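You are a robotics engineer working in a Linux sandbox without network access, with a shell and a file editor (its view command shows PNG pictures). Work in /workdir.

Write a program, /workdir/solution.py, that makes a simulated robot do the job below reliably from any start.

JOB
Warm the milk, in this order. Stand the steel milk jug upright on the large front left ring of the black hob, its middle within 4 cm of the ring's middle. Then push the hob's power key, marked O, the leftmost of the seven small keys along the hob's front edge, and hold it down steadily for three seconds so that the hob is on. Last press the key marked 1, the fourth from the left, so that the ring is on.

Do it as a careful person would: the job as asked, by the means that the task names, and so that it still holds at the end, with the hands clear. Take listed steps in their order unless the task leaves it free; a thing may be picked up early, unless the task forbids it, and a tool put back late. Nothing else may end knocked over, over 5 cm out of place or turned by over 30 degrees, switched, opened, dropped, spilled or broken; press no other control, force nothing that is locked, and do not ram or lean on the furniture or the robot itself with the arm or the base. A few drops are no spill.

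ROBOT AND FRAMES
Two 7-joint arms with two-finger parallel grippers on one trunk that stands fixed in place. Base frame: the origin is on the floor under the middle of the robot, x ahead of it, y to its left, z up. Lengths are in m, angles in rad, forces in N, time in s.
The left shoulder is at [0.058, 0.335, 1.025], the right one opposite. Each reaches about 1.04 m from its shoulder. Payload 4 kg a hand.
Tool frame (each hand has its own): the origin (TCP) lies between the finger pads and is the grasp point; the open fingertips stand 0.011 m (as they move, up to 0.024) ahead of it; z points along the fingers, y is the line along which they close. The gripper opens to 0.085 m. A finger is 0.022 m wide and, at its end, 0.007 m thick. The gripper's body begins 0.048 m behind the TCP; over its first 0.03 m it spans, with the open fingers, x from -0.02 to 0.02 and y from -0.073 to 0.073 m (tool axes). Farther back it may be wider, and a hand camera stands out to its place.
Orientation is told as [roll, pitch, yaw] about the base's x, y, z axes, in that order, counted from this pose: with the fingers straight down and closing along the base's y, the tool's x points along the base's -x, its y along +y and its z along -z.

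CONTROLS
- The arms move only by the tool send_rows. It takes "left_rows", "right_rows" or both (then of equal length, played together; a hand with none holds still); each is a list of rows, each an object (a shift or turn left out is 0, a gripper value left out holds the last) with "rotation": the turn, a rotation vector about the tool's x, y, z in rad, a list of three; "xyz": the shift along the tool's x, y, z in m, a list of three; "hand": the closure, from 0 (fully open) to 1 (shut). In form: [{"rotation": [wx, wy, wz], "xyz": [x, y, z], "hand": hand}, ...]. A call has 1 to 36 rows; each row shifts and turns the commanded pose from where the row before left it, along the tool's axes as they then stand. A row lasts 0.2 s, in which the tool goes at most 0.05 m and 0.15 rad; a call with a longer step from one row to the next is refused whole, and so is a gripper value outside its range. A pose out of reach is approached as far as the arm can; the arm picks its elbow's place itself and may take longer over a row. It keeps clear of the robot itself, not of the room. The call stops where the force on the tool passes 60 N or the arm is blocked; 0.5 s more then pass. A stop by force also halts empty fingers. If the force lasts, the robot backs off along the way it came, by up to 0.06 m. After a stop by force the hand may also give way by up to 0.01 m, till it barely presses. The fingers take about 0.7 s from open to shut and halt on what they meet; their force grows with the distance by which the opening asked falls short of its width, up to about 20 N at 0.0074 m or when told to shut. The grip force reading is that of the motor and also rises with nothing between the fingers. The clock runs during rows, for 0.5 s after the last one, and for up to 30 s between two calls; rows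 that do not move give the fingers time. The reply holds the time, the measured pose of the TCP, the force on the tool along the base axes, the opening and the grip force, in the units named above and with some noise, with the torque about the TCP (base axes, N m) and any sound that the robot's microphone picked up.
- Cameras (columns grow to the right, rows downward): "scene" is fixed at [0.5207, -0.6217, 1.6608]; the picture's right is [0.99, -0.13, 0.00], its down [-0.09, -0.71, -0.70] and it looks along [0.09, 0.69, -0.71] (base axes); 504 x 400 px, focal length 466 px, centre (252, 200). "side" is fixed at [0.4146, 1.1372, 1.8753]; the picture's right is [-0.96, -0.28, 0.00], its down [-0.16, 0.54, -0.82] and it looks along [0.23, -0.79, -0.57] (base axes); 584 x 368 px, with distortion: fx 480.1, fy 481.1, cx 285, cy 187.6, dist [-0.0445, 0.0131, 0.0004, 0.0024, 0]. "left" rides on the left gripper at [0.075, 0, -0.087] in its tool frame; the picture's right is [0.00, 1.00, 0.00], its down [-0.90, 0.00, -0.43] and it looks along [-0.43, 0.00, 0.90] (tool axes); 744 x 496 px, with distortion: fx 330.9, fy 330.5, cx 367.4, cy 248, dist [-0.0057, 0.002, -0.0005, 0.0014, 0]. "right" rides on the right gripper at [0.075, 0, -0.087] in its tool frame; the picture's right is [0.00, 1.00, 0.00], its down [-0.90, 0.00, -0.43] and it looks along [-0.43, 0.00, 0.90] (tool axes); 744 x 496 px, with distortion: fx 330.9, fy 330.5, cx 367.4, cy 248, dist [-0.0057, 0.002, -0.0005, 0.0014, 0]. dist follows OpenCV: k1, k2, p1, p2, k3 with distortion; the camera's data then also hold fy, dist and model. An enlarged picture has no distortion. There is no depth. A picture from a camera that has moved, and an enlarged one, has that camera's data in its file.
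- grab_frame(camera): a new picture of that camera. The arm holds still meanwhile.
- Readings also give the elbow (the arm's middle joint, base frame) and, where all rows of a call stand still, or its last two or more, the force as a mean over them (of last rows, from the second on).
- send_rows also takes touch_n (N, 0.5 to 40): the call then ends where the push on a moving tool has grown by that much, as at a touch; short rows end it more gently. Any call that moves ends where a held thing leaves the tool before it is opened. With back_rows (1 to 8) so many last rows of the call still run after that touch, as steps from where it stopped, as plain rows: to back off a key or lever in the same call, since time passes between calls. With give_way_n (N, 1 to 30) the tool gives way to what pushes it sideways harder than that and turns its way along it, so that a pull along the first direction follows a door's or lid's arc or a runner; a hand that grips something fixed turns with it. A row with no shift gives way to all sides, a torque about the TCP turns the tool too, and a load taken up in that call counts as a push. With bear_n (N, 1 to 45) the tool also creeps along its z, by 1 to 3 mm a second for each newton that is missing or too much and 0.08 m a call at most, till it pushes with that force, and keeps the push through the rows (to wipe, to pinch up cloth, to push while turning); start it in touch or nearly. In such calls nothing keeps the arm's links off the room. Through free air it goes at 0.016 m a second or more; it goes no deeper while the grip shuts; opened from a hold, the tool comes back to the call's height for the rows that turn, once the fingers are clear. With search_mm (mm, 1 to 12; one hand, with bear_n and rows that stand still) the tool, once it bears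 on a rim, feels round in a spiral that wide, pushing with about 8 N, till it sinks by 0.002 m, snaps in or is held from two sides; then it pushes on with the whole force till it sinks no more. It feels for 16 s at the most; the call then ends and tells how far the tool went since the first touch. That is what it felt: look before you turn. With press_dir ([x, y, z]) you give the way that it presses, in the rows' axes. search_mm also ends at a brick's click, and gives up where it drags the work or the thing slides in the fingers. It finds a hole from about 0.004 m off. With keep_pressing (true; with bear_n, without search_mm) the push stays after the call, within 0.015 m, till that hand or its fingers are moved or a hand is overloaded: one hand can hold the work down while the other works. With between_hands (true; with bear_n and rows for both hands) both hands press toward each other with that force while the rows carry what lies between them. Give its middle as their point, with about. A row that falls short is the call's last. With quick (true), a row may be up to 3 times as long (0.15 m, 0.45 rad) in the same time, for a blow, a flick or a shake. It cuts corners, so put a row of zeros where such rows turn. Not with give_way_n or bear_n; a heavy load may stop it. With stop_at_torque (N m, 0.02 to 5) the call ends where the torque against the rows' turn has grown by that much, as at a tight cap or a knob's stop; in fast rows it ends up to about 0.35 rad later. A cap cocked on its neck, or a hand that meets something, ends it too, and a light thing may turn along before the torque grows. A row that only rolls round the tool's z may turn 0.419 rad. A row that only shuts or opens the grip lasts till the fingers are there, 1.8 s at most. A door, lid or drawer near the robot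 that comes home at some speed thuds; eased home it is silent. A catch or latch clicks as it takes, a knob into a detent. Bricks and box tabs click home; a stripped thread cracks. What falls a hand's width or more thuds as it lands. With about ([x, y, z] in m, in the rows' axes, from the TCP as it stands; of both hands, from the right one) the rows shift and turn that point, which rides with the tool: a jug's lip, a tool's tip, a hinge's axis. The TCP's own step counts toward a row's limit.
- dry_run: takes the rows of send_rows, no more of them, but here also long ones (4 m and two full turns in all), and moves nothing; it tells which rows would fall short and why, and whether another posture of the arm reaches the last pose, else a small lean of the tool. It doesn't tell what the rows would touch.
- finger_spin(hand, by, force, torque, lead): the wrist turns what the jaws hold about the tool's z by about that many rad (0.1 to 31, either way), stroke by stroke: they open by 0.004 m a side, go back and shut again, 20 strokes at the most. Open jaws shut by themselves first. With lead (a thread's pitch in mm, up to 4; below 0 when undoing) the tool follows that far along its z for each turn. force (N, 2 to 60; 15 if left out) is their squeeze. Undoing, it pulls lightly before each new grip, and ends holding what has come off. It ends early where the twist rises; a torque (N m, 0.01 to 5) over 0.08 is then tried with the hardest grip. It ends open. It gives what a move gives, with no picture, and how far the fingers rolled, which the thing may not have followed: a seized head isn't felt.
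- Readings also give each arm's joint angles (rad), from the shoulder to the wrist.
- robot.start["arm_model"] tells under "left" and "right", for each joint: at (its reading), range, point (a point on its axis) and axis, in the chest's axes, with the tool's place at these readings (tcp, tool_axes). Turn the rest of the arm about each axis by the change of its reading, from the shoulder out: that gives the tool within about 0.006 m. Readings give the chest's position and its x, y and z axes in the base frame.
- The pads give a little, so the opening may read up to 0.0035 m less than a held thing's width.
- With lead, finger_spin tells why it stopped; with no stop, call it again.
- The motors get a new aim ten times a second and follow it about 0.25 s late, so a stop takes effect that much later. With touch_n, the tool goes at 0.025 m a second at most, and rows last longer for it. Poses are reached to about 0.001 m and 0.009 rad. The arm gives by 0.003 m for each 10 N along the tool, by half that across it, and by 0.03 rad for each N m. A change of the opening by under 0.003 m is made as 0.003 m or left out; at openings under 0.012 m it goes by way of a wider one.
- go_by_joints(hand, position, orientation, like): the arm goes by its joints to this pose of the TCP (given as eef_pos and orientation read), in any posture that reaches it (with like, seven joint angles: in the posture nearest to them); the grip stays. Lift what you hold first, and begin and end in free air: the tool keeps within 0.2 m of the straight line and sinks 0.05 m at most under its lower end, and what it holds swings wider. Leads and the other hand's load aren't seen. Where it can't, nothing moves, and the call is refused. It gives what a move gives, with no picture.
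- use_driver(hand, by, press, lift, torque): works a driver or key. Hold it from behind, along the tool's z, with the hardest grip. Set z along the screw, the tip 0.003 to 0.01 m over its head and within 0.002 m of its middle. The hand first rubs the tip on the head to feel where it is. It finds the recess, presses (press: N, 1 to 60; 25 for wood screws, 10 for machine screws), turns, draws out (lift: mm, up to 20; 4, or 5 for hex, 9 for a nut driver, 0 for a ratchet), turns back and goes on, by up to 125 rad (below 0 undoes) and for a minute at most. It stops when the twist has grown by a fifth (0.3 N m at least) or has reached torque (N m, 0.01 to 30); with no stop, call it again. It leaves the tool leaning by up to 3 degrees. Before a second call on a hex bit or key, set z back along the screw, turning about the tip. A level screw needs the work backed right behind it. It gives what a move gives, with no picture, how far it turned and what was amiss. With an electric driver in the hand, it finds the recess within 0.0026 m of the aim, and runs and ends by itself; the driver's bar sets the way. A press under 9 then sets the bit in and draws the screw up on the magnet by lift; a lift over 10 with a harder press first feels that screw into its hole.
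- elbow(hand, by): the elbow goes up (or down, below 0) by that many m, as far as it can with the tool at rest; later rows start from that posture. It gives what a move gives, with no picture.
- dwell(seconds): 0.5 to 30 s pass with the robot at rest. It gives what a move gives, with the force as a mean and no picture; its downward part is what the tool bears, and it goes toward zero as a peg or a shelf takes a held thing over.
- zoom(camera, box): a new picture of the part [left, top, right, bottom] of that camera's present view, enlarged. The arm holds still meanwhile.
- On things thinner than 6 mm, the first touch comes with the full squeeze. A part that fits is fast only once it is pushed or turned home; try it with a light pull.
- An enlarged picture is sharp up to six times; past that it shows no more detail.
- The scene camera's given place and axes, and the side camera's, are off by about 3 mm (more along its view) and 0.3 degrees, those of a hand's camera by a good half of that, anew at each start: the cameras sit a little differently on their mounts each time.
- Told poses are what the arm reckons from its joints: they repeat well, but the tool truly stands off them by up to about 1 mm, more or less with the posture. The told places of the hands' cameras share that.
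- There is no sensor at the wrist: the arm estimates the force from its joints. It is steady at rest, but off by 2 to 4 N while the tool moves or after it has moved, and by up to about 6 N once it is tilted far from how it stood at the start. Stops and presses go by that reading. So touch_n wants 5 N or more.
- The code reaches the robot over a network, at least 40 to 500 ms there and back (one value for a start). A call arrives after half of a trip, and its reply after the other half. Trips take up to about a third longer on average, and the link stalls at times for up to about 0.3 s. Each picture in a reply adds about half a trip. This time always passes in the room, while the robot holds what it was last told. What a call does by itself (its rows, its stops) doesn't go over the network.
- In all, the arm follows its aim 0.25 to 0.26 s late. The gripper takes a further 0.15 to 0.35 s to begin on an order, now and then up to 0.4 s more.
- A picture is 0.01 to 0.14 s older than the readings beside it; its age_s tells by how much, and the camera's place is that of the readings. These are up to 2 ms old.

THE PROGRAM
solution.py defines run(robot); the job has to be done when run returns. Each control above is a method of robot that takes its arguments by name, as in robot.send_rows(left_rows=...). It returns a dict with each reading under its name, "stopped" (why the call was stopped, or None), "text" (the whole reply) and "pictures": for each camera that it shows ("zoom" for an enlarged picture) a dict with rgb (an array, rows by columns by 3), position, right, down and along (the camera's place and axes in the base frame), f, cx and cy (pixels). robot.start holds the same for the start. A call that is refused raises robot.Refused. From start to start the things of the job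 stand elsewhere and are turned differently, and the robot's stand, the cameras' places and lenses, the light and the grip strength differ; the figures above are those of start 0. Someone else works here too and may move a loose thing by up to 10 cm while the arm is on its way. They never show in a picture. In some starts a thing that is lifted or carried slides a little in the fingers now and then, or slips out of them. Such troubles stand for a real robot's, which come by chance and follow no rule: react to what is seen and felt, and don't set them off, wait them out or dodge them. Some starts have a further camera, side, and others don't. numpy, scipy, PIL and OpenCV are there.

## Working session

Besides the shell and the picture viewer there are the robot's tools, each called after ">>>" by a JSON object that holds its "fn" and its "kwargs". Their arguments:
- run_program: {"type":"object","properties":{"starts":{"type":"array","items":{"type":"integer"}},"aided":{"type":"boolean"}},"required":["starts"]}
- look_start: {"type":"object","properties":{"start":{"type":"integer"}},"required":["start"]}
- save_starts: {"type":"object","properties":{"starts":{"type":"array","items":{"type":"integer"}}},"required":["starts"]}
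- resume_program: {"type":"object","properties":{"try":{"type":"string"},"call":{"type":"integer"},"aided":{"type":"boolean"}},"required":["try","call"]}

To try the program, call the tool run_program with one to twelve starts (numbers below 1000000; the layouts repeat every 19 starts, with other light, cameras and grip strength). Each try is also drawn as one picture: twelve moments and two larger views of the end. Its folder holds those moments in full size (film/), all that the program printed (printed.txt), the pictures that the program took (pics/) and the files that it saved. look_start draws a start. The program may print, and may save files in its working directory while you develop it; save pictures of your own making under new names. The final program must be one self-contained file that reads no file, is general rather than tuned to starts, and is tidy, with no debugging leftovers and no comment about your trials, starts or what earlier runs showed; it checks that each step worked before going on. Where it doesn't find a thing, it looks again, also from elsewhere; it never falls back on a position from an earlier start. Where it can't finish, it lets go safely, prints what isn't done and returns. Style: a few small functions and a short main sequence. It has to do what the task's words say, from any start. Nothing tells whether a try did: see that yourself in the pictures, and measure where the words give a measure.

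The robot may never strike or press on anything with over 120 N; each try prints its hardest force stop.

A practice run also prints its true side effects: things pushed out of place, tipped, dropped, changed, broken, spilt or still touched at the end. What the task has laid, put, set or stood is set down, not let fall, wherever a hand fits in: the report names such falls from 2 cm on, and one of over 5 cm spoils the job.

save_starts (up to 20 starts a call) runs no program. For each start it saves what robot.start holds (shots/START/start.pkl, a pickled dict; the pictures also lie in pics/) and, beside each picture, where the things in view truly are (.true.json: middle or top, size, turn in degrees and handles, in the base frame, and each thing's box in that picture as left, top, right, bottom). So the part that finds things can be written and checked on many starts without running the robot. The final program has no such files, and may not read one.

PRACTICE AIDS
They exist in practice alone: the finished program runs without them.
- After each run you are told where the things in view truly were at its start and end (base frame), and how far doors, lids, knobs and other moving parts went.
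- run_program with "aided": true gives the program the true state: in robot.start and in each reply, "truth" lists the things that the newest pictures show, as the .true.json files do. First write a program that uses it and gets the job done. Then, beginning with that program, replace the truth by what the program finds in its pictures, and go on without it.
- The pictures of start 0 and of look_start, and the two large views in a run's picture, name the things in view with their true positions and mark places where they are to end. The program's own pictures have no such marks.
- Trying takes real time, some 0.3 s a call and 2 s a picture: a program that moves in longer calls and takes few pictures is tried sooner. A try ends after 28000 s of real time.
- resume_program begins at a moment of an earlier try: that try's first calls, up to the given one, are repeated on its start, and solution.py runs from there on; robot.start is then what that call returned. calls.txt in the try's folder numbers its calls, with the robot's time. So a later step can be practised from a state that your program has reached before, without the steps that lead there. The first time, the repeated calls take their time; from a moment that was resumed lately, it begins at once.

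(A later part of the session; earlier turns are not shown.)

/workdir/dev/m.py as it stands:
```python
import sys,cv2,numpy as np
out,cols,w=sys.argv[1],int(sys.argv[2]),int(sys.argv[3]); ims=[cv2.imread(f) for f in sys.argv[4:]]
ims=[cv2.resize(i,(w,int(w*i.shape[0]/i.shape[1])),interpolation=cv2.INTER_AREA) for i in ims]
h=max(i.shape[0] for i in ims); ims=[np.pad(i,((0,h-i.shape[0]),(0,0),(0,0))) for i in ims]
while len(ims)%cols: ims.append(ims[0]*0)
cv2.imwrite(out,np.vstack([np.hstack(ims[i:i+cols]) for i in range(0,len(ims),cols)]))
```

>>> {"fn": "run_program", "kwargs": {"starts": [637885,765129,23370,767905,446407,490469,599416,272868,930593,53036,265402,365384]}}

```text
start 637885: the program ran to its end; ended at 129 s after 59 calls; force stops 0; side effects: none; picture: runs/021_start637885/film.png
truly, at the start (base frame, m): milk jug middle [0.874, 0.358, 0.924], turned -81.0 degrees; hob front left ring top [0.89, -0.069, 0.886], turned -90.0 degrees; hob power key middle [0.729, -0.086, 0.886], slid to -0.0 (shut 0.0, open 0.002); hob one zone key middle [0.729, -0.226, 0.886], slid to -0.0 (shut 0.0, open 0.002); hob plus key middle [0.729, -0.166, 0.886], slid to -0.0 (shut 0.0, open 0.002); hob minus key middle [0.729, -0.126, 0.886], slid to -0.0 (shut 0.0, open 0.002); hob two zone key middle [0.729, -0.266, 0.886], slid to -0.0 (shut 0.0, open 0.002); hob three zone key middle [0.729, -0.306, 0.886], slid to -0.0 (shut 0.0, open 0.002); hob four zone key middle [0.729, -0.346, 0.886], slid to -0.0 (shut 0.0, open 0.002)
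truly, at the end (base frame, m): milk jug middle [0.905, -0.073, 0.93], turned -108.0 degrees; hob front left ring top [0.89, -0.069, 0.886], turned -90.0 degrees; hob power key middle [0.729, -0.086, 0.886], slid to -0.0 (shut 0.0, open 0.002); hob one zone key middle [0.729, -0.226, 0.886], slid to -0.0 (shut 0.0, open 0.002); hob four zone key middle [0.729, -0.346, 0.886], slid to -0.0 (shut 0.0, open 0.002); hob three zone key middle [0.729, -0.306, 0.886], slid to -0.0 (shut 0.0, open 0.002); hob two zone key middle [0.729, -0.266, 0.886], slid to -0.0 (shut 0.0, open 0.002); dishwasher tablet middle [0.75, 0.236, 0.891], turned 175.0 degrees; oven temperature dial middle [0.621, -0.386, 0.776], turned to -0.0 degrees (shut 0.0, open 260.0); dishwasher tablet middle [0.75, 0.19, 0.891], turned 179.0 degrees; tablet dish middle [0.75, 0.19, 0.887], turned 180.0 degrees; hob plus key middle [0.729, -0.166, 0.886], slid to -0.0 (shut 0.0, open 0.002); dishwasher tablet middle [0.75, 0.144, 0.891], turned -177.0 degrees; hob minus key middle [0.729, -0.126, 0.886], slid to -0.0 (shut 0.0, open 0.002)
truly, parts that move: hob power key slides from 0 (shut) to 2 (open) mm: -0 at the start, -0 to 1.4 on the way, -0 at the end; hob one zone key slides from 0 (shut) to 2 (open) mm: -0 at the start, -0 to 1.3 on the way, -0 at the end; hob plus key slides from 0 (shut) to 2 (open) mm: -0 at the start, -0 to -0 on the way, -0 at the end; hob minus key slides from 0 (shut) to 2 (open) mm: -0 at the start, -0 to -0 on the way, -0 at the end; hob two zone key slides from 0 (shut) to 2 (open) mm: -0 at the start, -0 to -0 on the way, -0 at the end; hob three zone key slides from 0 (shut) to 2 (open) mm: -0 at the start, -0 to -0 on the way, -0 at the end; hob four zone key slides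 from 0 (shut) to 2 (open) mm: -0 at the start, -0 to -0 on the way, -0 at the end; dishwasher program dial turns from 0 (shut) to 240 (open) degrees: 0 at the start, 0 to 0 on the way, 0 at the end

start 765129: the program ran to its end; ended at 111 s after 58 calls; force stops 0; side effects: none; picture: runs/021_start765129/film.png
truly, at the start (base frame, m): milk jug middle [0.85, 0.363, 0.924], turned -22.0 degrees; hob front left ring top [0.84, -0.068, 0.886], turned -90.0 degrees; hob power key middle [0.679, -0.086, 0.886], slid to -0.0 (shut 0.0, open 0.002); hob one zone key middle [0.679, -0.226, 0.886], slid to -0.0 (shut 0.0, open 0.002); hob plus key middle [0.679, -0.166, 0.886], slid to -0.0 (shut 0.0, open 0.002); hob minus key middle [0.679, -0.126, 0.886], slid to -0.0 (shut 0.0, open 0.002); hob two zone key middle [0.679, -0.266, 0.886], slid to -0.0 (shut 0.0, open 0.002); hob three zone key middle [0.679, -0.306, 0.886], slid to -0.0 (shut 0.0, open 0.002); hob four zone key middle [0.679, -0.346, 0.886], slid to -0.0 (shut 0.0, open 0.002); oven mode dial middle [0.572, -0.046, 0.776], turned to -0.0 degrees (shut 0.0, open 270.0); oven temperature dial middle [0.572, -0.386, 0.776], turned to -0.0 degrees (shut 0.0, open 260.0)
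truly, at the end (base frame, m): milk jug middle [0.851, -0.057, 0.93], turned -58.0 degrees; hob front left ring top [0.84, -0.068, 0.886], turned -90.0 degrees; hob power key middle [0.679, -0.086, 0.886], slid to -0.0 (shut 0.0, open 0.002); hob one zone key middle [0.679, -0.226, 0.886], slid to -0.0 (shut 0.0, open 0.002); hob four zone key middle [0.679, -0.346, 0.886], slid to -0.0 (shut 0.0, open 0.002); hob three zone key middle [0.679, -0.306, 0.886], slid to -0.0 (shut 0.0, open 0.002); hob two zone key middle [0.679, -0.266, 0.886], slid to -0.0 (shut 0.0, open 0.002); dishwasher tablet middle [0.7, 0.236, 0.891], turned 175.0 degrees; dishwasher tablet middle [0.7, 0.19, 0.891], turned 179.0 degrees; tablet dish middle [0.7, 0.19, 0.887], turned -180.0 degrees; hob plus key middle [0.679, -0.166, 0.886], slid to -0.0 (shut 0.0, open 0.002); oven temperature dial middle [0.572, -0.386, 0.776], turned to -0.0 degrees (shut 0.0, open 260.0); dishwasher tablet middle [0.7, 0.144, 0.891], turned -177.0 degrees; hob minus key middle [0.679, -0.126, 0.886], slid to -0.0 (shut 0.0, open 0.002); espresso machine steam wand middle [0.895, 0.6, 1.186], slid to 0.075 (shut 0.0, open 0.075)
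truly, parts that move: hob power key slides from 0 (shut) to 2 (open) mm: -0 at the start, -0 to 1.5 on the way, -0 at the end; hob one zone key slides from 0 (shut) to 2 (open) mm: -0 at the start, -0 to 1.3 on the way, -0 at the end; hob plus key slides from 0 (shut) to 2 (open) mm: -0 at the start, -0 to -0 on the way, -0 at the end; hob minus key slides from 0 (shut) to 2 (open) mm: -0 at the start, -0 to -0 on the way, -0 at the end; hob two zone key slides from 0 (shut) to 2 (open) mm: -0 at the start, -0 to -0 on the way, -0 at the end; hob three zone key slides from 0 (shut) to 2 (open) mm: -0 at the start, -0 to -0 on the way, -0 at the end; hob four zone key slides from 0 (shut) to 2 (open) mm: -0 at the start, -0 to -0 on the way, -0 at the end; oven mode dial turns from 0 (shut) to 270 (open) degrees: -0 at the start, -0 to -0 on the way, -0 at the end

start 23370: the program ran to its end; ended at 106 s after 58 calls; force stops 0; side effects: none; picture: runs/021_start23370/film.png
truly, at the start (base frame, m): milk jug middle [0.865, 0.277, 0.924], turned -55.0 degrees; hob front left ring top [0.89, -0.119, 0.886], turned -90.0 degrees; hob power key middle [0.729, -0.136, 0.886], slid to -0.0 (shut 0.0, open 0.002); hob one zone key middle [0.729, -0.276, 0.886], slid to -0.0 (shut 0.0, open 0.002); hob plus key middle [0.729, -0.216, 0.886], slid to -0.0 (shut 0.0, open 0.002); hob two zone key middle [0.729, -0.316, 0.886], slid to -0.0 (shut 0.0, open 0.002); hob minus key middle [0.729, -0.176, 0.886], slid to -0.0 (shut 0.0, open 0.002); hob three zone key middle [0.729, -0.356, 0.886], slid to -0.0 (shut 0.0, open 0.002)
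truly, at the end (base frame, m): milk jug middle [0.901, -0.116, 0.93], turned -78.0 degrees; hob front left ring top [0.89, -0.119, 0.886], turned -90.0 degrees; hob power key middle [0.729, -0.136, 0.886], slid to -0.0 (shut 0.0, open 0.002); hob one zone key middle [0.729, -0.276, 0.886], slid to -0.0 (shut 0.0, open 0.002); hob four zone key middle [0.729, -0.396, 0.886], slid to -0.0 (shut 0.0, open 0.002); hob three zone key middle [0.729, -0.356, 0.886], slid to -0.0 (shut 0.0, open 0.002); hob two zone key middle [0.729, -0.316, 0.886], slid to -0.0 (shut 0.0, open 0.002); hob plus key middle [0.729, -0.216, 0.886], slid to -0.0 (shut 0.0, open 0.002); hob minus key middle [0.729, -0.176, 0.886], slid to -0.0 (shut 0.0, open 0.002); oven temperature dial middle [0.621, -0.436, 0.776], turned to -0.0 degrees (shut 0.0, open 260.0); dishwasher tablet middle [0.75, 0.186, 0.891], turned 175.0 degrees; dishwasher tablet middle [0.75, 0.14, 0.891], turned 179.0 degrees; tablet dish middle [0.75, 0.14, 0.887], turned 180.0 degrees; espresso machine steam wand middle [0.945, 0.55, 1.186], slid to 0.075 (shut 0.0, open 0.075)
truly, parts that move: hob power key slides from 0 (shut) to 2 (open) mm: -0 at the start, -0 to 1.4 on the way, -0 at the end; hob one zone key slides from 0 (shut) to 2 (open) mm: -0 at the start, -0 to 1.3 on the way, -0 at the end; hob plus key slides from 0 (shut) to 2 (open) mm: -0 at the start, -0 to -0 on the way, -0 at the end; hob two zone key slides from 0 (shut) to 2 (open) mm: -0 at the start, -0 to -0 on the way, -0 at the end; hob minus key slides from 0 (shut) to 2 (open) mm: -0 at the start, -0 to -0 on the way, -0 at the end; hob three zone key slides from 0 (shut) to 2 (open) mm: -0 at the start, -0 to -0 on the way, -0 at the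 end; dishwasher program dial turns from 0 (shut) to 240 (open) degrees: 0 at the start, 0 to 0 on the way, 0 at the end; dishwasher power button slides from 0 (shut) to 2 (open) mm: -0 at the start, -0 to -0 on the way, -0 at the end

start 767905: the program ran to its end; ended at 127 s after 56 calls; force stops 0; side effects: none; picture: runs/021_start767905/film.png
truly, at the start (base frame, m): milk jug middle [0.825, 0.139, 0.924], turned -166.0 degrees; hob front left ring top [0.84, -0.119, 0.886], turned -90.0 degrees; hob power key middle [0.679, -0.136, 0.886], slid to -0.0 (shut 0.0, open 0.002); hob one zone key middle [0.679, -0.276, 0.886], slid to -0.0 (shut 0.0, open 0.002); hob plus key middle [0.679, -0.216, 0.886], slid to -0.0 (shut 0.0, open 0.002); hob two zone key middle [0.679, -0.316, 0.886], slid to -0.0 (shut 0.0, open 0.002); hob minus key middle [0.679, -0.176, 0.886], slid to -0.0 (shut 0.0, open 0.002); hob three zone key middle [0.679, -0.356, 0.886], slid to -0.0 (shut 0.0, open 0.002); hob four zone key middle [0.679, -0.396, 0.886], slid to -0.0 (shut 0.0, open 0.002); dishwasher power button middle [0.607, 0.447, 0.755], slid to -0.0 (shut 0.0, open 0.002); oven mode dial middle [0.572, -0.096, 0.776], turned to -0.0 degrees (shut 0.0, open 270.0); oven temperature dial middle [0.571, -0.436, 0.776], turned to -0.0 degrees (shut 0.0, open 260.0)
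truly, at the end (base frame, m): milk jug middle [0.84, -0.137, 0.93], turned -175.0 degrees; hob front left ring top [0.84, -0.119, 0.886], turned -90.0 degrees; hob power key middle [0.679, -0.136, 0.886], slid to -0.0 (shut 0.0, open 0.002); hob one zone key middle [0.679, -0.276, 0.886], slid to -0.0 (shut 0.0, open 0.002); hob four zone key middle [0.679, -0.396, 0.886], slid to -0.0 (shut 0.0, open 0.002); hob three zone key middle [0.679, -0.356, 0.886], slid to -0.0 (shut 0.0, open 0.002); hob two zone key middle [0.679, -0.316, 0.886], slid to -0.0 (shut 0.0, open 0.002); hob plus key middle [0.679, -0.216, 0.886], slid to -0.0 (shut 0.0, open 0.002); hob minus key middle [0.679, -0.176, 0.886], slid to -0.0 (shut 0.0, open 0.002); dishwasher tablet middle [0.7, 0.186, 0.891], turned 175.0 degrees; oven temperature dial middle [0.571, -0.436, 0.776], turned to -0.0 degrees (shut 0.0, open 260.0); dishwasher tablet middle [0.7, 0.14, 0.891], turned 179.0 degrees; tablet dish middle [0.7, 0.14, 0.887], turned 180.0 degrees; dishwasher tablet middle [0.7, 0.094, 0.891], turned -177.0 degrees
truly, parts that move: hob power key slides from 0 (shut) to 2 (open) mm: -0 at the start, -0 to 1.4 on the way, -0 at the end; hob one zone key slides from 0 (shut) to 2 (open) mm: -0 at the start, -0 to 1.5 on the way, -0 at the end; hob plus key slides from 0 (shut) to 2 (open) mm: -0 at the start, -0 to -0 on the way, -0 at the end; hob two zone key slides from 0 (shut) to 2 (open) mm: -0 at the start, -0 to -0 on the way, -0 at the end; hob minus key slides from 0 (shut) to 2 (open) mm: -0 at the start, -0 to -0 on the way, -0 at the end; hob three zone key slides from 0 (shut) to 2 (open) mm: -0 at the start, -0 to -0 on the way, -0 at the end; hob four zone key slides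 from 0 (shut) to 2 (open) mm: -0 at the start, -0 to -0 on the way, -0 at the end; dishwasher power button slides from 0 (shut) to 2 (open) mm: -0 at the start, -0 to -0 on the way, -0 at the end

start 446407: the program ran to its end; ended at 112 s after 60 calls; force stops 0; side effects: none; picture: runs/021_start446407/film.png
truly, at the start (base frame, m): milk jug middle [0.779, 0.334, 0.924], turned 89.0 degrees; hob front left ring top [0.84, -0.119, 0.886], turned -90.0 degrees; hob power key middle [0.679, -0.136, 0.886], slid to -0.0 (shut 0.0, open 0.002); hob one zone key middle [0.679, -0.276, 0.886], slid to -0.0 (shut 0.0, open 0.002)
truly, at the end (base frame, m): milk jug middle [0.829, -0.107, 0.93], turned 58.0 degrees; hob front left ring top [0.84, -0.119, 0.886], turned -90.0 degrees; hob power key middle [0.679, -0.136, 0.886], slid to -0.0 (shut 0.0, open 0.002); hob one zone key middle [0.679, -0.276, 0.886], slid to -0.0 (shut 0.0, open 0.002); hob four zone key middle [0.679, -0.396, 0.886], slid to -0.0 (shut 0.0, open 0.002); hob three zone key middle [0.679, -0.356, 0.886], slid to -0.0 (shut 0.0, open 0.002); hob two zone key middle [0.679, -0.316, 0.886], slid to -0.0 (shut 0.0, open 0.002); hob plus key middle [0.679, -0.216, 0.886], slid to -0.0 (shut 0.0, open 0.002); hob minus key middle [0.679, -0.176, 0.886], slid to -0.0 (shut 0.0, open 0.002); dishwasher tablet middle [0.7, 0.186, 0.891], turned 175.0 degrees; oven temperature dial middle [0.571, -0.436, 0.776], turned to -0.0 degrees (shut 0.0, open 260.0); espresso machine steam wand middle [0.895, 0.55, 1.186], slid to 0.075 (shut 0.0, open 0.075); dishwasher tablet middle [0.7, 0.14, 0.891], turned 179.0 degrees; dishwasher program dial middle [0.598, 0.347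, 0.761], turned to 0.0 degrees (shut 0.0, open 240.0); tablet dish middle [0.7, 0.14, 0.887], turned 180.0 degrees; espresso machine steam knob middle [0.899, 0.62, 1.095], turned to 0.0 degrees (shut 0.0, open 90.0)
truly, parts that move: hob power key slides from 0 (shut) to 2 (open) mm: -0 at the start, -0 to 1.4 on the way, -0 at the end; hob one zone key slides from 0 (shut) to 2 (open) mm: -0 at the start, -0 to 1.4 on the way, -0 at the end; espresso machine steam wand slides from 0 (shut) to 75 (open) mm: 75 at the start, 75 to 75 on the way, 75 at the end; dishwasher program dial turns from 0 (shut) to 240 (open) degrees: 0 at the start, 0 to 0 on the way, 0 at the end; dishwasher power button slides from 0 (shut) to 2 (open) mm: -0 at the start, -0 to -0 on the way, -0 at the end; espresso machine steam knob turns from 0 (shut) to 90 (open) degrees: 0 at the start, 0 to 0 on the way, 0 at the end; hob four zone key slides from 0 (shut) to 2 (open) mm: -0 at the start, -0 to -0 on the way, -0 at the end; hob three zone key slides from 0 (shut) to 2 (open) mm: -0 at the start, -0 to -0 on the way, -0 at the end

start 490469: the program ran to its end; ended at 141 s after 58 calls; force stops 0; side effects: none; picture: runs/021_start490469/film.png
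truly, at the start (base frame, m): milk jug middle [0.814, 0.358, 0.924], turned 20.0 degrees; hob front left ring top [0.84, -0.019, 0.886], turned -90.0 degrees; hob power key middle [0.679, -0.036, 0.886], slid to -0.0 (shut 0.0, open 0.002); hob one zone key middle [0.679, -0.176, 0.886], slid to -0.0 (shut 0.0, open 0.002); hob plus key middle [0.679, -0.116, 0.886], slid to -0.0 (shut 0.0, open 0.002); hob minus key middle [0.679, -0.076, 0.886], slid to -0.0 (shut 0.0, open 0.002); hob two zone key middle [0.679, -0.216, 0.886], slid to -0.0 (shut 0.0, open 0.002); hob three zone key middle [0.679, -0.256, 0.886], slid to -0.0 (shut 0.0, open 0.002)
truly, at the end (base frame, m): milk jug middle [0.847, -0.012, 0.93], turned -50.0 degrees; hob front left ring top [0.84, -0.019, 0.886], turned -90.0 degrees; hob power key middle [0.679, -0.036, 0.886], slid to -0.0 (shut 0.0, open 0.002); hob one zone key middle [0.679, -0.176, 0.886], slid to -0.0 (shut 0.0, open 0.002); hob four zone key middle [0.679, -0.296, 0.886], slid to -0.0 (shut 0.0, open 0.002); dishwasher tablet middle [0.7, 0.286, 0.891], turned 175.0 degrees; hob three zone key middle [0.679, -0.256, 0.886], slid to -0.0 (shut 0.0, open 0.002); dishwasher tablet middle [0.7, 0.24, 0.891], turned 179.0 degrees; tablet dish middle [0.7, 0.24, 0.887], turned 180.0 degrees; hob two zone key middle [0.679, -0.216, 0.886], slid to -0.0 (shut 0.0, open 0.002); dishwasher tablet middle [0.7, 0.194, 0.891], turned -177.0 degrees; oven temperature dial middle [0.572, -0.336, 0.776], turned to -0.0 degrees (shut 0.0, open 260.0); hob plus key middle [0.679, -0.116, 0.886], slid to -0.0 (shut 0.0, open 0.002); espresso machine steam wand middle [0.895, 0.65, 1.186], slid to 0.075 (shut 0.0, open 0.075); hob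 minus key middle [0.679, -0.076, 0.886], slid to -0.0 (shut 0.0, open 0.002); chopping board middle [0.775, -0.66, 0.897], turned 180.0 degrees
truly, parts that move: hob power key slides from 0 (shut) to 2 (open) mm: -0 at the start, -0 to 1.4 on the way, -0 at the end; hob one zone key slides from 0 (shut) to 2 (open) mm: -0 at the start, -0 to 1.4 on the way, -0 at the end; hob plus key slides from 0 (shut) to 2 (open) mm: -0 at the start, -0 to -0 on the way, -0 at the end; hob minus key slides from 0 (shut) to 2 (open) mm: -0 at the start, -0 to -0 on the way, -0 at the end; hob two zone key slides from 0 (shut) to 2 (open) mm: -0 at the start, -0 to -0 on the way, -0 at the end; hob three zone key slides from 0 (shut) to 2 (open) mm: -0 at the start, -0 to -0 on the way, -0 at the end; dishwasher program dial turns from 0 (shut) to 240 (open) degrees: 0 at the start, 0 to 0 on the way, 0 at the end; dishwasher power button slides from 0 (shut) to 2 (open) mm: -0 at the start, -0 to -0 on the way, -0 at the end

start 599416: the program ran to its end; ended at 121 s after 60 calls; force stops 0; side effects: none; picture: runs/021_start599416/film.png
truly, at the start (base frame, m): milk jug middle [0.842, 0.374, 0.924], turned 115.0 degrees; hob front left ring top [0.89, -0.069, 0.886], turned -90.0 degrees; hob power key middle [0.729, -0.086, 0.886], slid to -0.0 (shut 0.0, open 0.002); hob one zone key middle [0.729, -0.226, 0.886], slid to -0.0 (shut 0.0, open 0.002)
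truly, at the end (base frame, m): milk jug middle [0.874, -0.069, 0.93], turned 82.0 degrees; hob front left ring top [0.89, -0.069, 0.886], turned -90.0 degrees; hob power key middle [0.729, -0.086, 0.886], slid to -0.0 (shut 0.0, open 0.002); hob one zone key middle [0.729, -0.226, 0.886], slid to -0.0 (shut 0.0, open 0.002); hob four zone key middle [0.729, -0.346, 0.886], slid to -0.0 (shut 0.0, open 0.002); hob three zone key middle [0.729, -0.306, 0.886], slid to -0.0 (shut 0.0, open 0.002); hob two zone key middle [0.729, -0.266, 0.886], slid to -0.0 (shut 0.0, open 0.002); dishwasher tablet middle [0.75, 0.236, 0.891], turned 175.0 degrees; oven temperature dial middle [0.621, -0.386, 0.776], turned to -0.0 degrees (shut 0.0, open 260.0); dishwasher tablet middle [0.75, 0.19, 0.891], turned 179.0 degrees; hob plus key middle [0.729, -0.166, 0.886], slid to -0.0 (shut 0.0, open 0.002); tablet dish middle [0.75, 0.19, 0.887], turned 180.0 degrees; dishwasher program dial middle [0.648, 0.397, 0.761], turned to 0.0 degrees (shut 0.0, open 240.0); dishwasher tablet middle [0.75, 0.144, 0.891], turned -177.0 degrees; hob minus key middle [0.729, -0.126, 0.886], slid to -0.0 (shut 0.0, open 0.002)
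truly, parts that move: hob power key slides from 0 (shut) to 2 (open) mm: -0 at the start, -0 to 1.4 on the way, -0 at the end; hob one zone key slides from 0 (shut) to 2 (open) mm: -0 at the start, -0 to 1.4 on the way, -0 at the end; dishwasher program dial turns from 0 (shut) to 240 (open) degrees: 0 at the start, 0 to 0 on the way, 0 at the end; dishwasher power button slides from 0 (shut) to 2 (open) mm: -0 at the start, -0 to -0 on the way, -0 at the end; hob four zone key slides from 0 (shut) to 2 (open) mm: -0 at the start, -0 to -0 on the way, -0 at the end; hob three zone key slides from 0 (shut) to 2 (open) mm: -0 at the start, -0 to -0 on the way, -0 at the end; hob two zone key slides from 0 (shut) to 2 (open) mm: -0 at the start, -0 to -0 on the way, -0 at the end; oven temperature dial turns from 0 (shut) to 260 (open) degrees: -0 at the start, -0 to -0 on the way, -0 at the end

start 272868: the program ran to its end; ended at 113 s after 57 calls; force stops 0; side effects: none; picture: runs/021_start272868/film.png
truly, at the start (base frame, m): milk jug middle [0.885, -0.366, 0.924], turned -23.0 degrees; hob front left ring top [0.616, -0.642, 0.886], turned -135.0 degrees; hob power key middle [0.49, -0.541, 0.886], slid to -0.0 (shut 0.0, open 0.002); hob one zone key middle [0.391, -0.64, 0.886], slid to -0.0 (shut 0.0, open 0.002); hob minus key middle [0.462, -0.569, 0.886], slid to -0.0 (shut 0.0, open 0.002); hob plus key middle [0.433, -0.598, 0.886], slid to -0.0 (shut 0.0, open 0.002); hob two zone key middle [0.363, -0.668, 0.886], slid to -0.0 (shut 0.0, open 0.002); oven mode dial middle [0.442, -0.437, 0.776], turned to -0.0 degrees (shut 0.0, open 270.0); dishwasher tablet middle [0.668, -0.393, 0.891], turned 138.0 degrees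; hob three zone key middle [0.334, -0.697, 0.886], slid to -0.0 (shut 0.0, open 0.002); dishwasher tablet middle [0.7, -0.361, 0.891], turned 134.0 degrees; tablet dish middle [0.7, -0.361, 0.887], turned 135.0 degrees; hob four zone key middle [0.306, -0.725, 0.886], slid to -0.0 (shut 0.0, open 0.002); dishwasher tablet middle [0.733, -0.328, 0.891], turned 130.0 degrees
truly, at the end (base frame, m): milk jug middle [0.629, -0.632, 0.93], turned -57.0 degrees; hob front left ring top [0.616, -0.642, 0.886], turned -135.0 degrees; hob power key middle [0.49, -0.541, 0.886], slid to -0.0 (shut 0.0, open 0.002); hob one zone key middle [0.391, -0.64, 0.886], slid to -0.0 (shut 0.0, open 0.002); dishwasher tablet middle [0.668, -0.393, 0.891], turned 138.0 degrees; dishwasher tablet middle [0.7, -0.361, 0.891], turned 134.0 degrees; tablet dish middle [0.7, -0.361, 0.887], turned 135.0 degrees; dishwasher tablet middle [0.733, -0.328, 0.891], turned 130.0 degrees; hob minus key middle [0.462, -0.569, 0.886], slid to -0.0 (shut 0.0, open 0.002); hob plus key middle [0.433, -0.598, 0.886], slid to -0.0 (shut 0.0, open 0.002); oven mode dial middle [0.442, -0.437, 0.776], turned to -0.0 degrees (shut 0.0, open 270.0); hob two zone key middle [0.363, -0.668, 0.886], slid to -0.0 (shut 0.0, open 0.002)
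truly, parts that move: hob power key slides from 0 (shut) to 2 (open) mm: -0 at the start, -0 to 1.4 on the way, -0 at the end; hob one zone key slides from 0 (shut) to 2 (open) mm: -0 at the start, -0 to 1.4 on the way, -0 at the end; hob minus key slides from 0 (shut) to 2 (open) mm: -0 at the start, -0 to -0 on the way, -0 at the end; hob plus key slides from 0 (shut) to 2 (open) mm: -0 at the start, -0 to -0 on the way, -0 at the end; hob two zone key slides from 0 (shut) to 2 (open) mm: -0 at the start, -0 to -0 on the way, -0 at the end; oven mode dial turns from 0 (shut) to 270 (open) degrees: -0 at the start, -0 to -0 on the way, -0 at the end; hob three zone key slides from 0 (shut) to 2 (open) mm: -0 at the start, -0 to -0 on the way, -0 at the end; hob four zone key slides from 0 (shut) to 2 (open) mm: -0 at the start, -0 to -0 on the way, -0 at the end

start 930593: the program ran to its end; ended at 126 s after 59 calls; force stops 0; side effects: none; picture: runs/021_start930593/film.png
truly, at the start (base frame, m): milk jug middle [0.848, -0.3, 0.924], turned 140.0 degrees; hob front left ring top [0.616, -0.642, 0.886], turned -135.0 degrees; hob power key middle [0.49, -0.541, 0.886], slid to -0.0 (shut 0.0, open 0.002); hob one zone key middle [0.391, -0.64, 0.886], slid to -0.0 (shut 0.0, open 0.002); hob minus key middle [0.462, -0.569, 0.886], slid to -0.0 (shut 0.0, open 0.002); hob plus key middle [0.433, -0.598, 0.886], slid to -0.0 (shut 0.0, open 0.002); hob two zone key middle [0.363, -0.668, 0.886], slid to -0.0 (shut 0.0, open 0.002); hob three zone key middle [0.334, -0.697, 0.886], slid to -0.0 (shut 0.0, open 0.002); oven mode dial middle [0.442, -0.437, 0.776], turned to -0.0 degrees (shut 0.0, open 270.0); hob four zone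 key middle [0.306, -0.725, 0.886], slid to -0.0 (shut 0.0, open 0.002); dishwasher tablet middle [0.668, -0.393, 0.891], turned 138.0 degrees; dishwasher tablet middle [0.733, -0.328, 0.891], turned 130.0 degrees; dishwasher tablet middle [0.7, -0.361, 0.891], turned 134.0 degrees
truly, at the end (base frame, m): milk jug middle [0.604, -0.64, 0.93], turned 79.0 degrees; hob front left ring top [0.616, -0.642, 0.886], turned -135.0 degrees; hob power key middle [0.49, -0.541, 0.886], slid to -0.0 (shut 0.0, open 0.002); hob one zone key middle [0.391, -0.64, 0.886], slid to -0.0 (shut 0.0, open 0.002); dishwasher tablet middle [0.668, -0.393, 0.891], turned 138.0 degrees; dishwasher tablet middle [0.7, -0.361, 0.891], turned 134.0 degrees; tablet dish middle [0.7, -0.361, 0.887], turned 135.0 degrees; hob minus key middle [0.462, -0.569, 0.886], slid to -0.0 (shut 0.0, open 0.002); dishwasher tablet middle [0.733, -0.328, 0.891], turned 130.0 degrees; hob plus key middle [0.433, -0.598, 0.886], slid to -0.0 (shut 0.0, open 0.002); oven mode dial middle [0.442, -0.437, 0.776], turned to -0.0 degrees (shut 0.0, open 270.0); dishwasher start button middle [0.604, -0.325, 0.755], slid to -0.0 (shut 0.0, open 0.002); hob two zone key middle [0.363, -0.668, 0.886], slid to -0.0 (shut 0.0, open 0.002)
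truly, parts that move: hob power key slides from 0 (shut) to 2 (open) mm: -0 at the start, -0 to 1.5 on the way, -0 at the end; hob one zone key slides from 0 (shut) to 2 (open) mm: -0 at the start, -0 to 1.4 on the way, -0 at the end; hob minus key slides from 0 (shut) to 2 (open) mm: -0 at the start, -0 to -0 on the way, -0 at the end; hob plus key slides from 0 (shut) to 2 (open) mm: -0 at the start, -0 to -0 on the way, -0 at the end; hob two zone key slides from 0 (shut) to 2 (open) mm: -0 at the start, -0 to -0 on the way, -0 at the end; hob three zone key slides from 0 (shut) to 2 (open) mm: -0 at the start, -0 to -0 on the way, -0 at the end; oven mode dial turns from 0 (shut) to 270 (open) degrees: -0 at the start, -0 to -0 on the way, -0 at the end; hob four zone key slides from 0 (shut) to 2 (open) mm: -0 at the start, -0 to -0 on the way, -0 at the end

start 53036: the program ran to its end; ended at 118 s after 60 calls; force stops 0; side effects: none; picture: runs/021_start53036/film.png
truly, at the start (base frame, m): milk jug middle [0.712, 0.334, 0.924], turned 68.0 degrees; hob front left ring top [0.84, -0.069, 0.886], turned -90.0 degrees; hob power key middle [0.679, -0.086, 0.886], slid to -0.0 (shut 0.0, open 0.002); hob one zone key middle [0.679, -0.226, 0.886], slid to -0.0 (shut 0.0, open 0.002)
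truly, at the end (base frame, m): milk jug middle [0.83, -0.058, 0.93], turned 43.0 degrees; hob front left ring top [0.84, -0.069, 0.886], turned -90.0 degrees; hob power key middle [0.679, -0.086, 0.886], slid to -0.0 (shut 0.0, open 0.002); hob one zone key middle [0.679, -0.226, 0.886], slid to -0.0 (shut 0.0, open 0.002); hob four zone key middle [0.679, -0.346, 0.886], slid to -0.0 (shut 0.0, open 0.002); hob three zone key middle [0.679, -0.306, 0.886], slid to -0.0 (shut 0.0, open 0.002); hob two zone key middle [0.679, -0.266, 0.886], slid to -0.0 (shut 0.0, open 0.002); dishwasher tablet middle [0.7, 0.236, 0.891], turned 175.0 degrees; dishwasher tablet middle [0.7, 0.19, 0.891], turned 179.0 degrees; tablet dish middle [0.7, 0.19, 0.887], turned 180.0 degrees; hob plus key middle [0.679, -0.166, 0.886], slid to -0.0 (shut 0.0, open 0.002); oven temperature dial middle [0.571, -0.386, 0.776], turned to -0.0 degrees (shut 0.0, open 260.0); dishwasher tablet middle [0.7, 0.144, 0.891], turned -177.0 degrees; hob minus key middle [0.679, -0.126, 0.886], slid to -0.0 (shut 0.0, open 0.002); espresso machine steam wand middle [0.895, 0.6, 1.186], slid to 0.075 (shut 0.0, open 0.075)
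truly, parts that move: hob power key slides from 0 (shut) to 2 (open) mm: -0 at the start, -0 to 1.4 on the way, -0 at the end; hob one zone key slides from 0 (shut) to 2 (open) mm: -0 at the start, -0 to 1.3 on the way, -0 at the end; dishwasher program dial turns from 0 (shut) to 240 (open) degrees: 0 at the start, 0 to 0 on the way, 0 at the end; espresso machine steam wand slides from 0 (shut) to 75 (open) mm: 75 at the start, 75 to 75 on the way, 75 at the end; dishwasher power button slides from 0 (shut) to 2 (open) mm: -0 at the start, -0 to -0 on the way, -0 at the end; hob four zone key slides from 0 (shut) to 2 (open) mm: -0 at the start, -0 to -0 on the way, -0 at the end; hob three zone key slides from 0 (shut) to 2 (open) mm: -0 at the start, -0 to -0 on the way, -0 at the end; hob two zone key slides from 0 (shut) to 2 (open) mm: -0 at the start, -0 to -0 on the way, -0 at the end

start 265402: the program ran to its end; ended at 119 s after 60 calls; force stops 0; side effects: none; picture: runs/021_start265402/film.png
truly, at the start (base frame, m): milk jug middle [0.721, 0.394, 0.924], turned -24.0 degrees; hob front left ring top [0.84, -0.069, 0.886], turned -90.0 degrees; hob power key middle [0.679, -0.086, 0.886], slid to -0.0 (shut 0.0, open 0.002); hob one zone key middle [0.679, -0.226, 0.886], slid to -0.0 (shut 0.0, open 0.002); hob plus key middle [0.679, -0.166, 0.886], slid to -0.0 (shut 0.0, open 0.002); hob two zone key middle [0.679, -0.266, 0.886], slid to -0.0 (shut 0.0, open 0.002); hob minus key middle [0.679, -0.126, 0.886], slid to -0.0 (shut 0.0, open 0.002); hob three zone key middle [0.679, -0.306, 0.886], slid to -0.0 (shut 0.0, open 0.002); hob four zone key middle [0.679, -0.346, 0.886], slid to -0.0 (shut 0.0, open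 0.002); oven mode dial middle [0.572, -0.046, 0.776], turned to -0.0 degrees (shut 0.0, open 270.0)
truly, at the end (base frame, m): milk jug middle [0.847, -0.06, 0.93], turned -56.0 degrees; hob front left ring top [0.84, -0.069, 0.886], turned -90.0 degrees; hob power key middle [0.679, -0.086, 0.886], slid to -0.0 (shut 0.0, open 0.002); hob one zone key middle [0.679, -0.226, 0.886], slid to -0.0 (shut 0.0, open 0.002); hob four zone key middle [0.679, -0.346, 0.886], slid to -0.0 (shut 0.0, open 0.002); hob three zone key middle [0.679, -0.306, 0.886], slid to -0.0 (shut 0.0, open 0.002); hob two zone key middle [0.679, -0.266, 0.886], slid to -0.0 (shut 0.0, open 0.002); dishwasher tablet middle [0.7, 0.236, 0.891], turned 175.0 degrees; dishwasher tablet middle [0.7, 0.19, 0.891], turned 179.0 degrees; tablet dish middle [0.7, 0.19, 0.887], turned 180.0 degrees; hob plus key middle [0.679, -0.166, 0.886], slid to -0.0 (shut 0.0, open 0.002); oven temperature dial middle [0.571, -0.386, 0.776], turned to -0.0 degrees (shut 0.0, open 260.0); dishwasher tablet middle [0.7, 0.144, 0.891], turned -177.0 degrees; hob minus key middle [0.679, -0.126, 0.886], slid to -0.0 (shut 0.0, open 0.002)
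truly, parts that move: hob power key slides from 0 (shut) to 2 (open) mm: -0 at the start, -0 to 1.4 on the way, -0 at the end; hob one zone key slides from 0 (shut) to 2 (open) mm: -0 at the start, -0 to 1.4 on the way, -0 at the end; hob plus key slides from 0 (shut) to 2 (open) mm: -0 at the start, -0 to -0 on the way, -0 at the end; hob two zone key slides from 0 (shut) to 2 (open) mm: -0 at the start, -0 to -0 on the way, -0 at the end; hob minus key slides from 0 (shut) to 2 (open) mm: -0 at the start, -0 to -0 on the way, -0 at the end; hob three zone key slides from 0 (shut) to 2 (open) mm: -0 at the start, -0 to -0 on the way, -0 at the end; hob four zone key slides from 0 (shut) to 2 (open) mm: -0 at the start, -0 to -0 on the way, -0 at the end; oven mode dial turns from 0 (shut) to 270 (open) degrees: -0 at the start, -0 to -0 on the way, -0 at the end

start 365384: the program ran to its end; ended at 117 s after 55 calls; force stops 0; side effects: none; picture: runs/021_start365384/film.png
truly, at the start (base frame, m): milk jug middle [0.888, 0.186, 0.924], turned 93.0 degrees; hob front left ring top [0.84, -0.019, 0.886], turned -90.0 degrees; hob power key middle [0.679, -0.036, 0.886], slid to -0.0 (shut 0.0, open 0.002); hob one zone key middle [0.679, -0.176, 0.886], slid to -0.0 (shut 0.0, open 0.002); dishwasher tablet middle [0.7, 0.194, 0.891], turned -177.0 degrees; dishwasher tablet middle [0.7, 0.24, 0.891], turned 179.0 degrees; tablet dish middle [0.7, 0.24, 0.887], turned 180.0 degrees; dishwasher tablet middle [0.7, 0.286, 0.891], turned 175.0 degrees; dishwasher start button middle [0.607, 0.197, 0.755], slid to -0.0 (shut 0.0, open 0.002); oven mode dial middle [0.572, 0.004, 0.776], turned to -0.0 degrees (shut 0.0, open 270.0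); hob minus key middle [0.679, -0.076, 0.886], slid to -0.0 (shut 0.0, open 0.002)
truly, at the end (base frame, m): milk jug middle [0.824, -0.018, 0.93], turned 79.0 degrees; hob front left ring top [0.84, -0.019, 0.886], turned -90.0 degrees; hob power key middle [0.679, -0.036, 0.886], slid to -0.0 (shut 0.0, open 0.002); hob one zone key middle [0.679, -0.176, 0.886], slid to -0.0 (shut 0.0, open 0.002); hob four zone key middle [0.679, -0.296, 0.886], slid to -0.0 (shut 0.0, open 0.002); dishwasher tablet middle [0.7, 0.286, 0.891], turned 175.0 degrees; hob three zone key middle [0.679, -0.256, 0.886], slid to -0.0 (shut 0.0, open 0.002); dishwasher tablet middle [0.7, 0.24, 0.891], turned 179.0 degrees; hob two zone key middle [0.679, -0.216, 0.886], slid to -0.0 (shut 0.0, open 0.002); tablet dish middle [0.7, 0.24, 0.887], turned 180.0 degrees; dishwasher tablet middle [0.7, 0.194, 0.891], turned -177.0 degrees; oven temperature dial middle [0.572, -0.336, 0.776], turned to -0.0 degrees (shut 0.0, open 260.0); hob plus key middle [0.679, -0.116, 0.886], slid to -0.0 (shut 0.0, open 0.002); hob minus key middle [0.679, -0.076, 0.886], slid to -0.0 (shut 0.0, open 0.002); espresso machine steam wand middle [0.895, 0.65, 1.186], slid to 0.075 (shut 0.0, open 0.075); chopping board middle [0.775, -0.66, 0.897], turned 180.0 degrees
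truly, parts that move: hob power key slides from 0 (shut) to 2 (open) mm: -0 at the start, -0 to 1.4 on the way, -0 at the end; hob one zone key slides from 0 (shut) to 2 (open) mm: -0 at the start, -0 to 1.5 on the way, -0 at the end; dishwasher start button slides from 0 (shut) to 2 (open) mm: -0 at the start, -0 to -0 on the way, -0 at the end; oven mode dial turns from 0 (shut) to 270 (open) degrees: -0 at the start, -0 to -0 on the way, -0 at the end; hob minus key slides from 0 (shut) to 2 (open) mm: -0 at the start, -0 to -0 on the way, -0 at the end; dishwasher program dial turns from 0 (shut) to 240 (open) degrees: 0 at the start, 0 to 0 on the way, 0 at the end; espresso machine steam wand slides from 0 (shut) to 75 (open) mm: 75 at the start, 75 to 75 on the way, 75 at the end; dishwasher power button slides from 0 (shut) to 2 (open) mm: -0 at the start, -0 to -0 on the way, -0 at the end
```

```bash
cd /workdir; cmp dev/sol.py solution.py && echo same; cat runs/021_*/printed.txt | wc -c; python dev/m.py /tmp/ends2.png 4 400 $(for d in runs/021_*; do ls $d/film/*.png | tail -1; done); grep -nE 'open\(|truth|pickle|import ' solution.py; for d in runs/018_* runs/021_*; do echo -n "$(grep -c dwell $d/calls.txt) "; done
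```

```text
same
0
7:import contextlib
8:import itertools
9:from collections import namedtuple
11:import cv2
12:import numpy as np
13:from scipy.spatial import cKDTree
14:from scipy.spatial.transform import Rotation
1 1 1 1 1 1 1 1 1 1 1 1 1 1 1 1 1 1 1 1 1 1 1 1 
```

View /tmp/ends2.png

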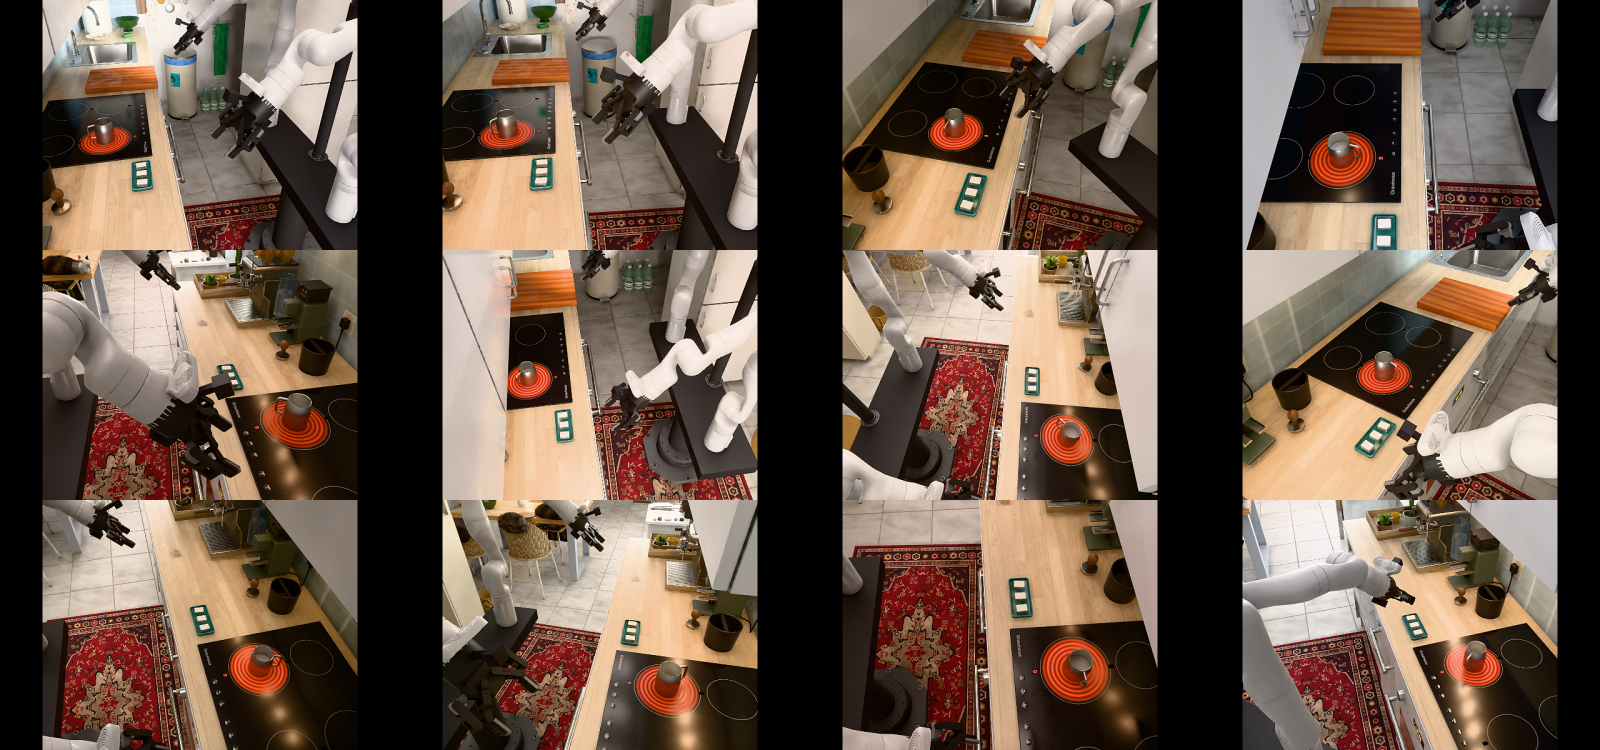

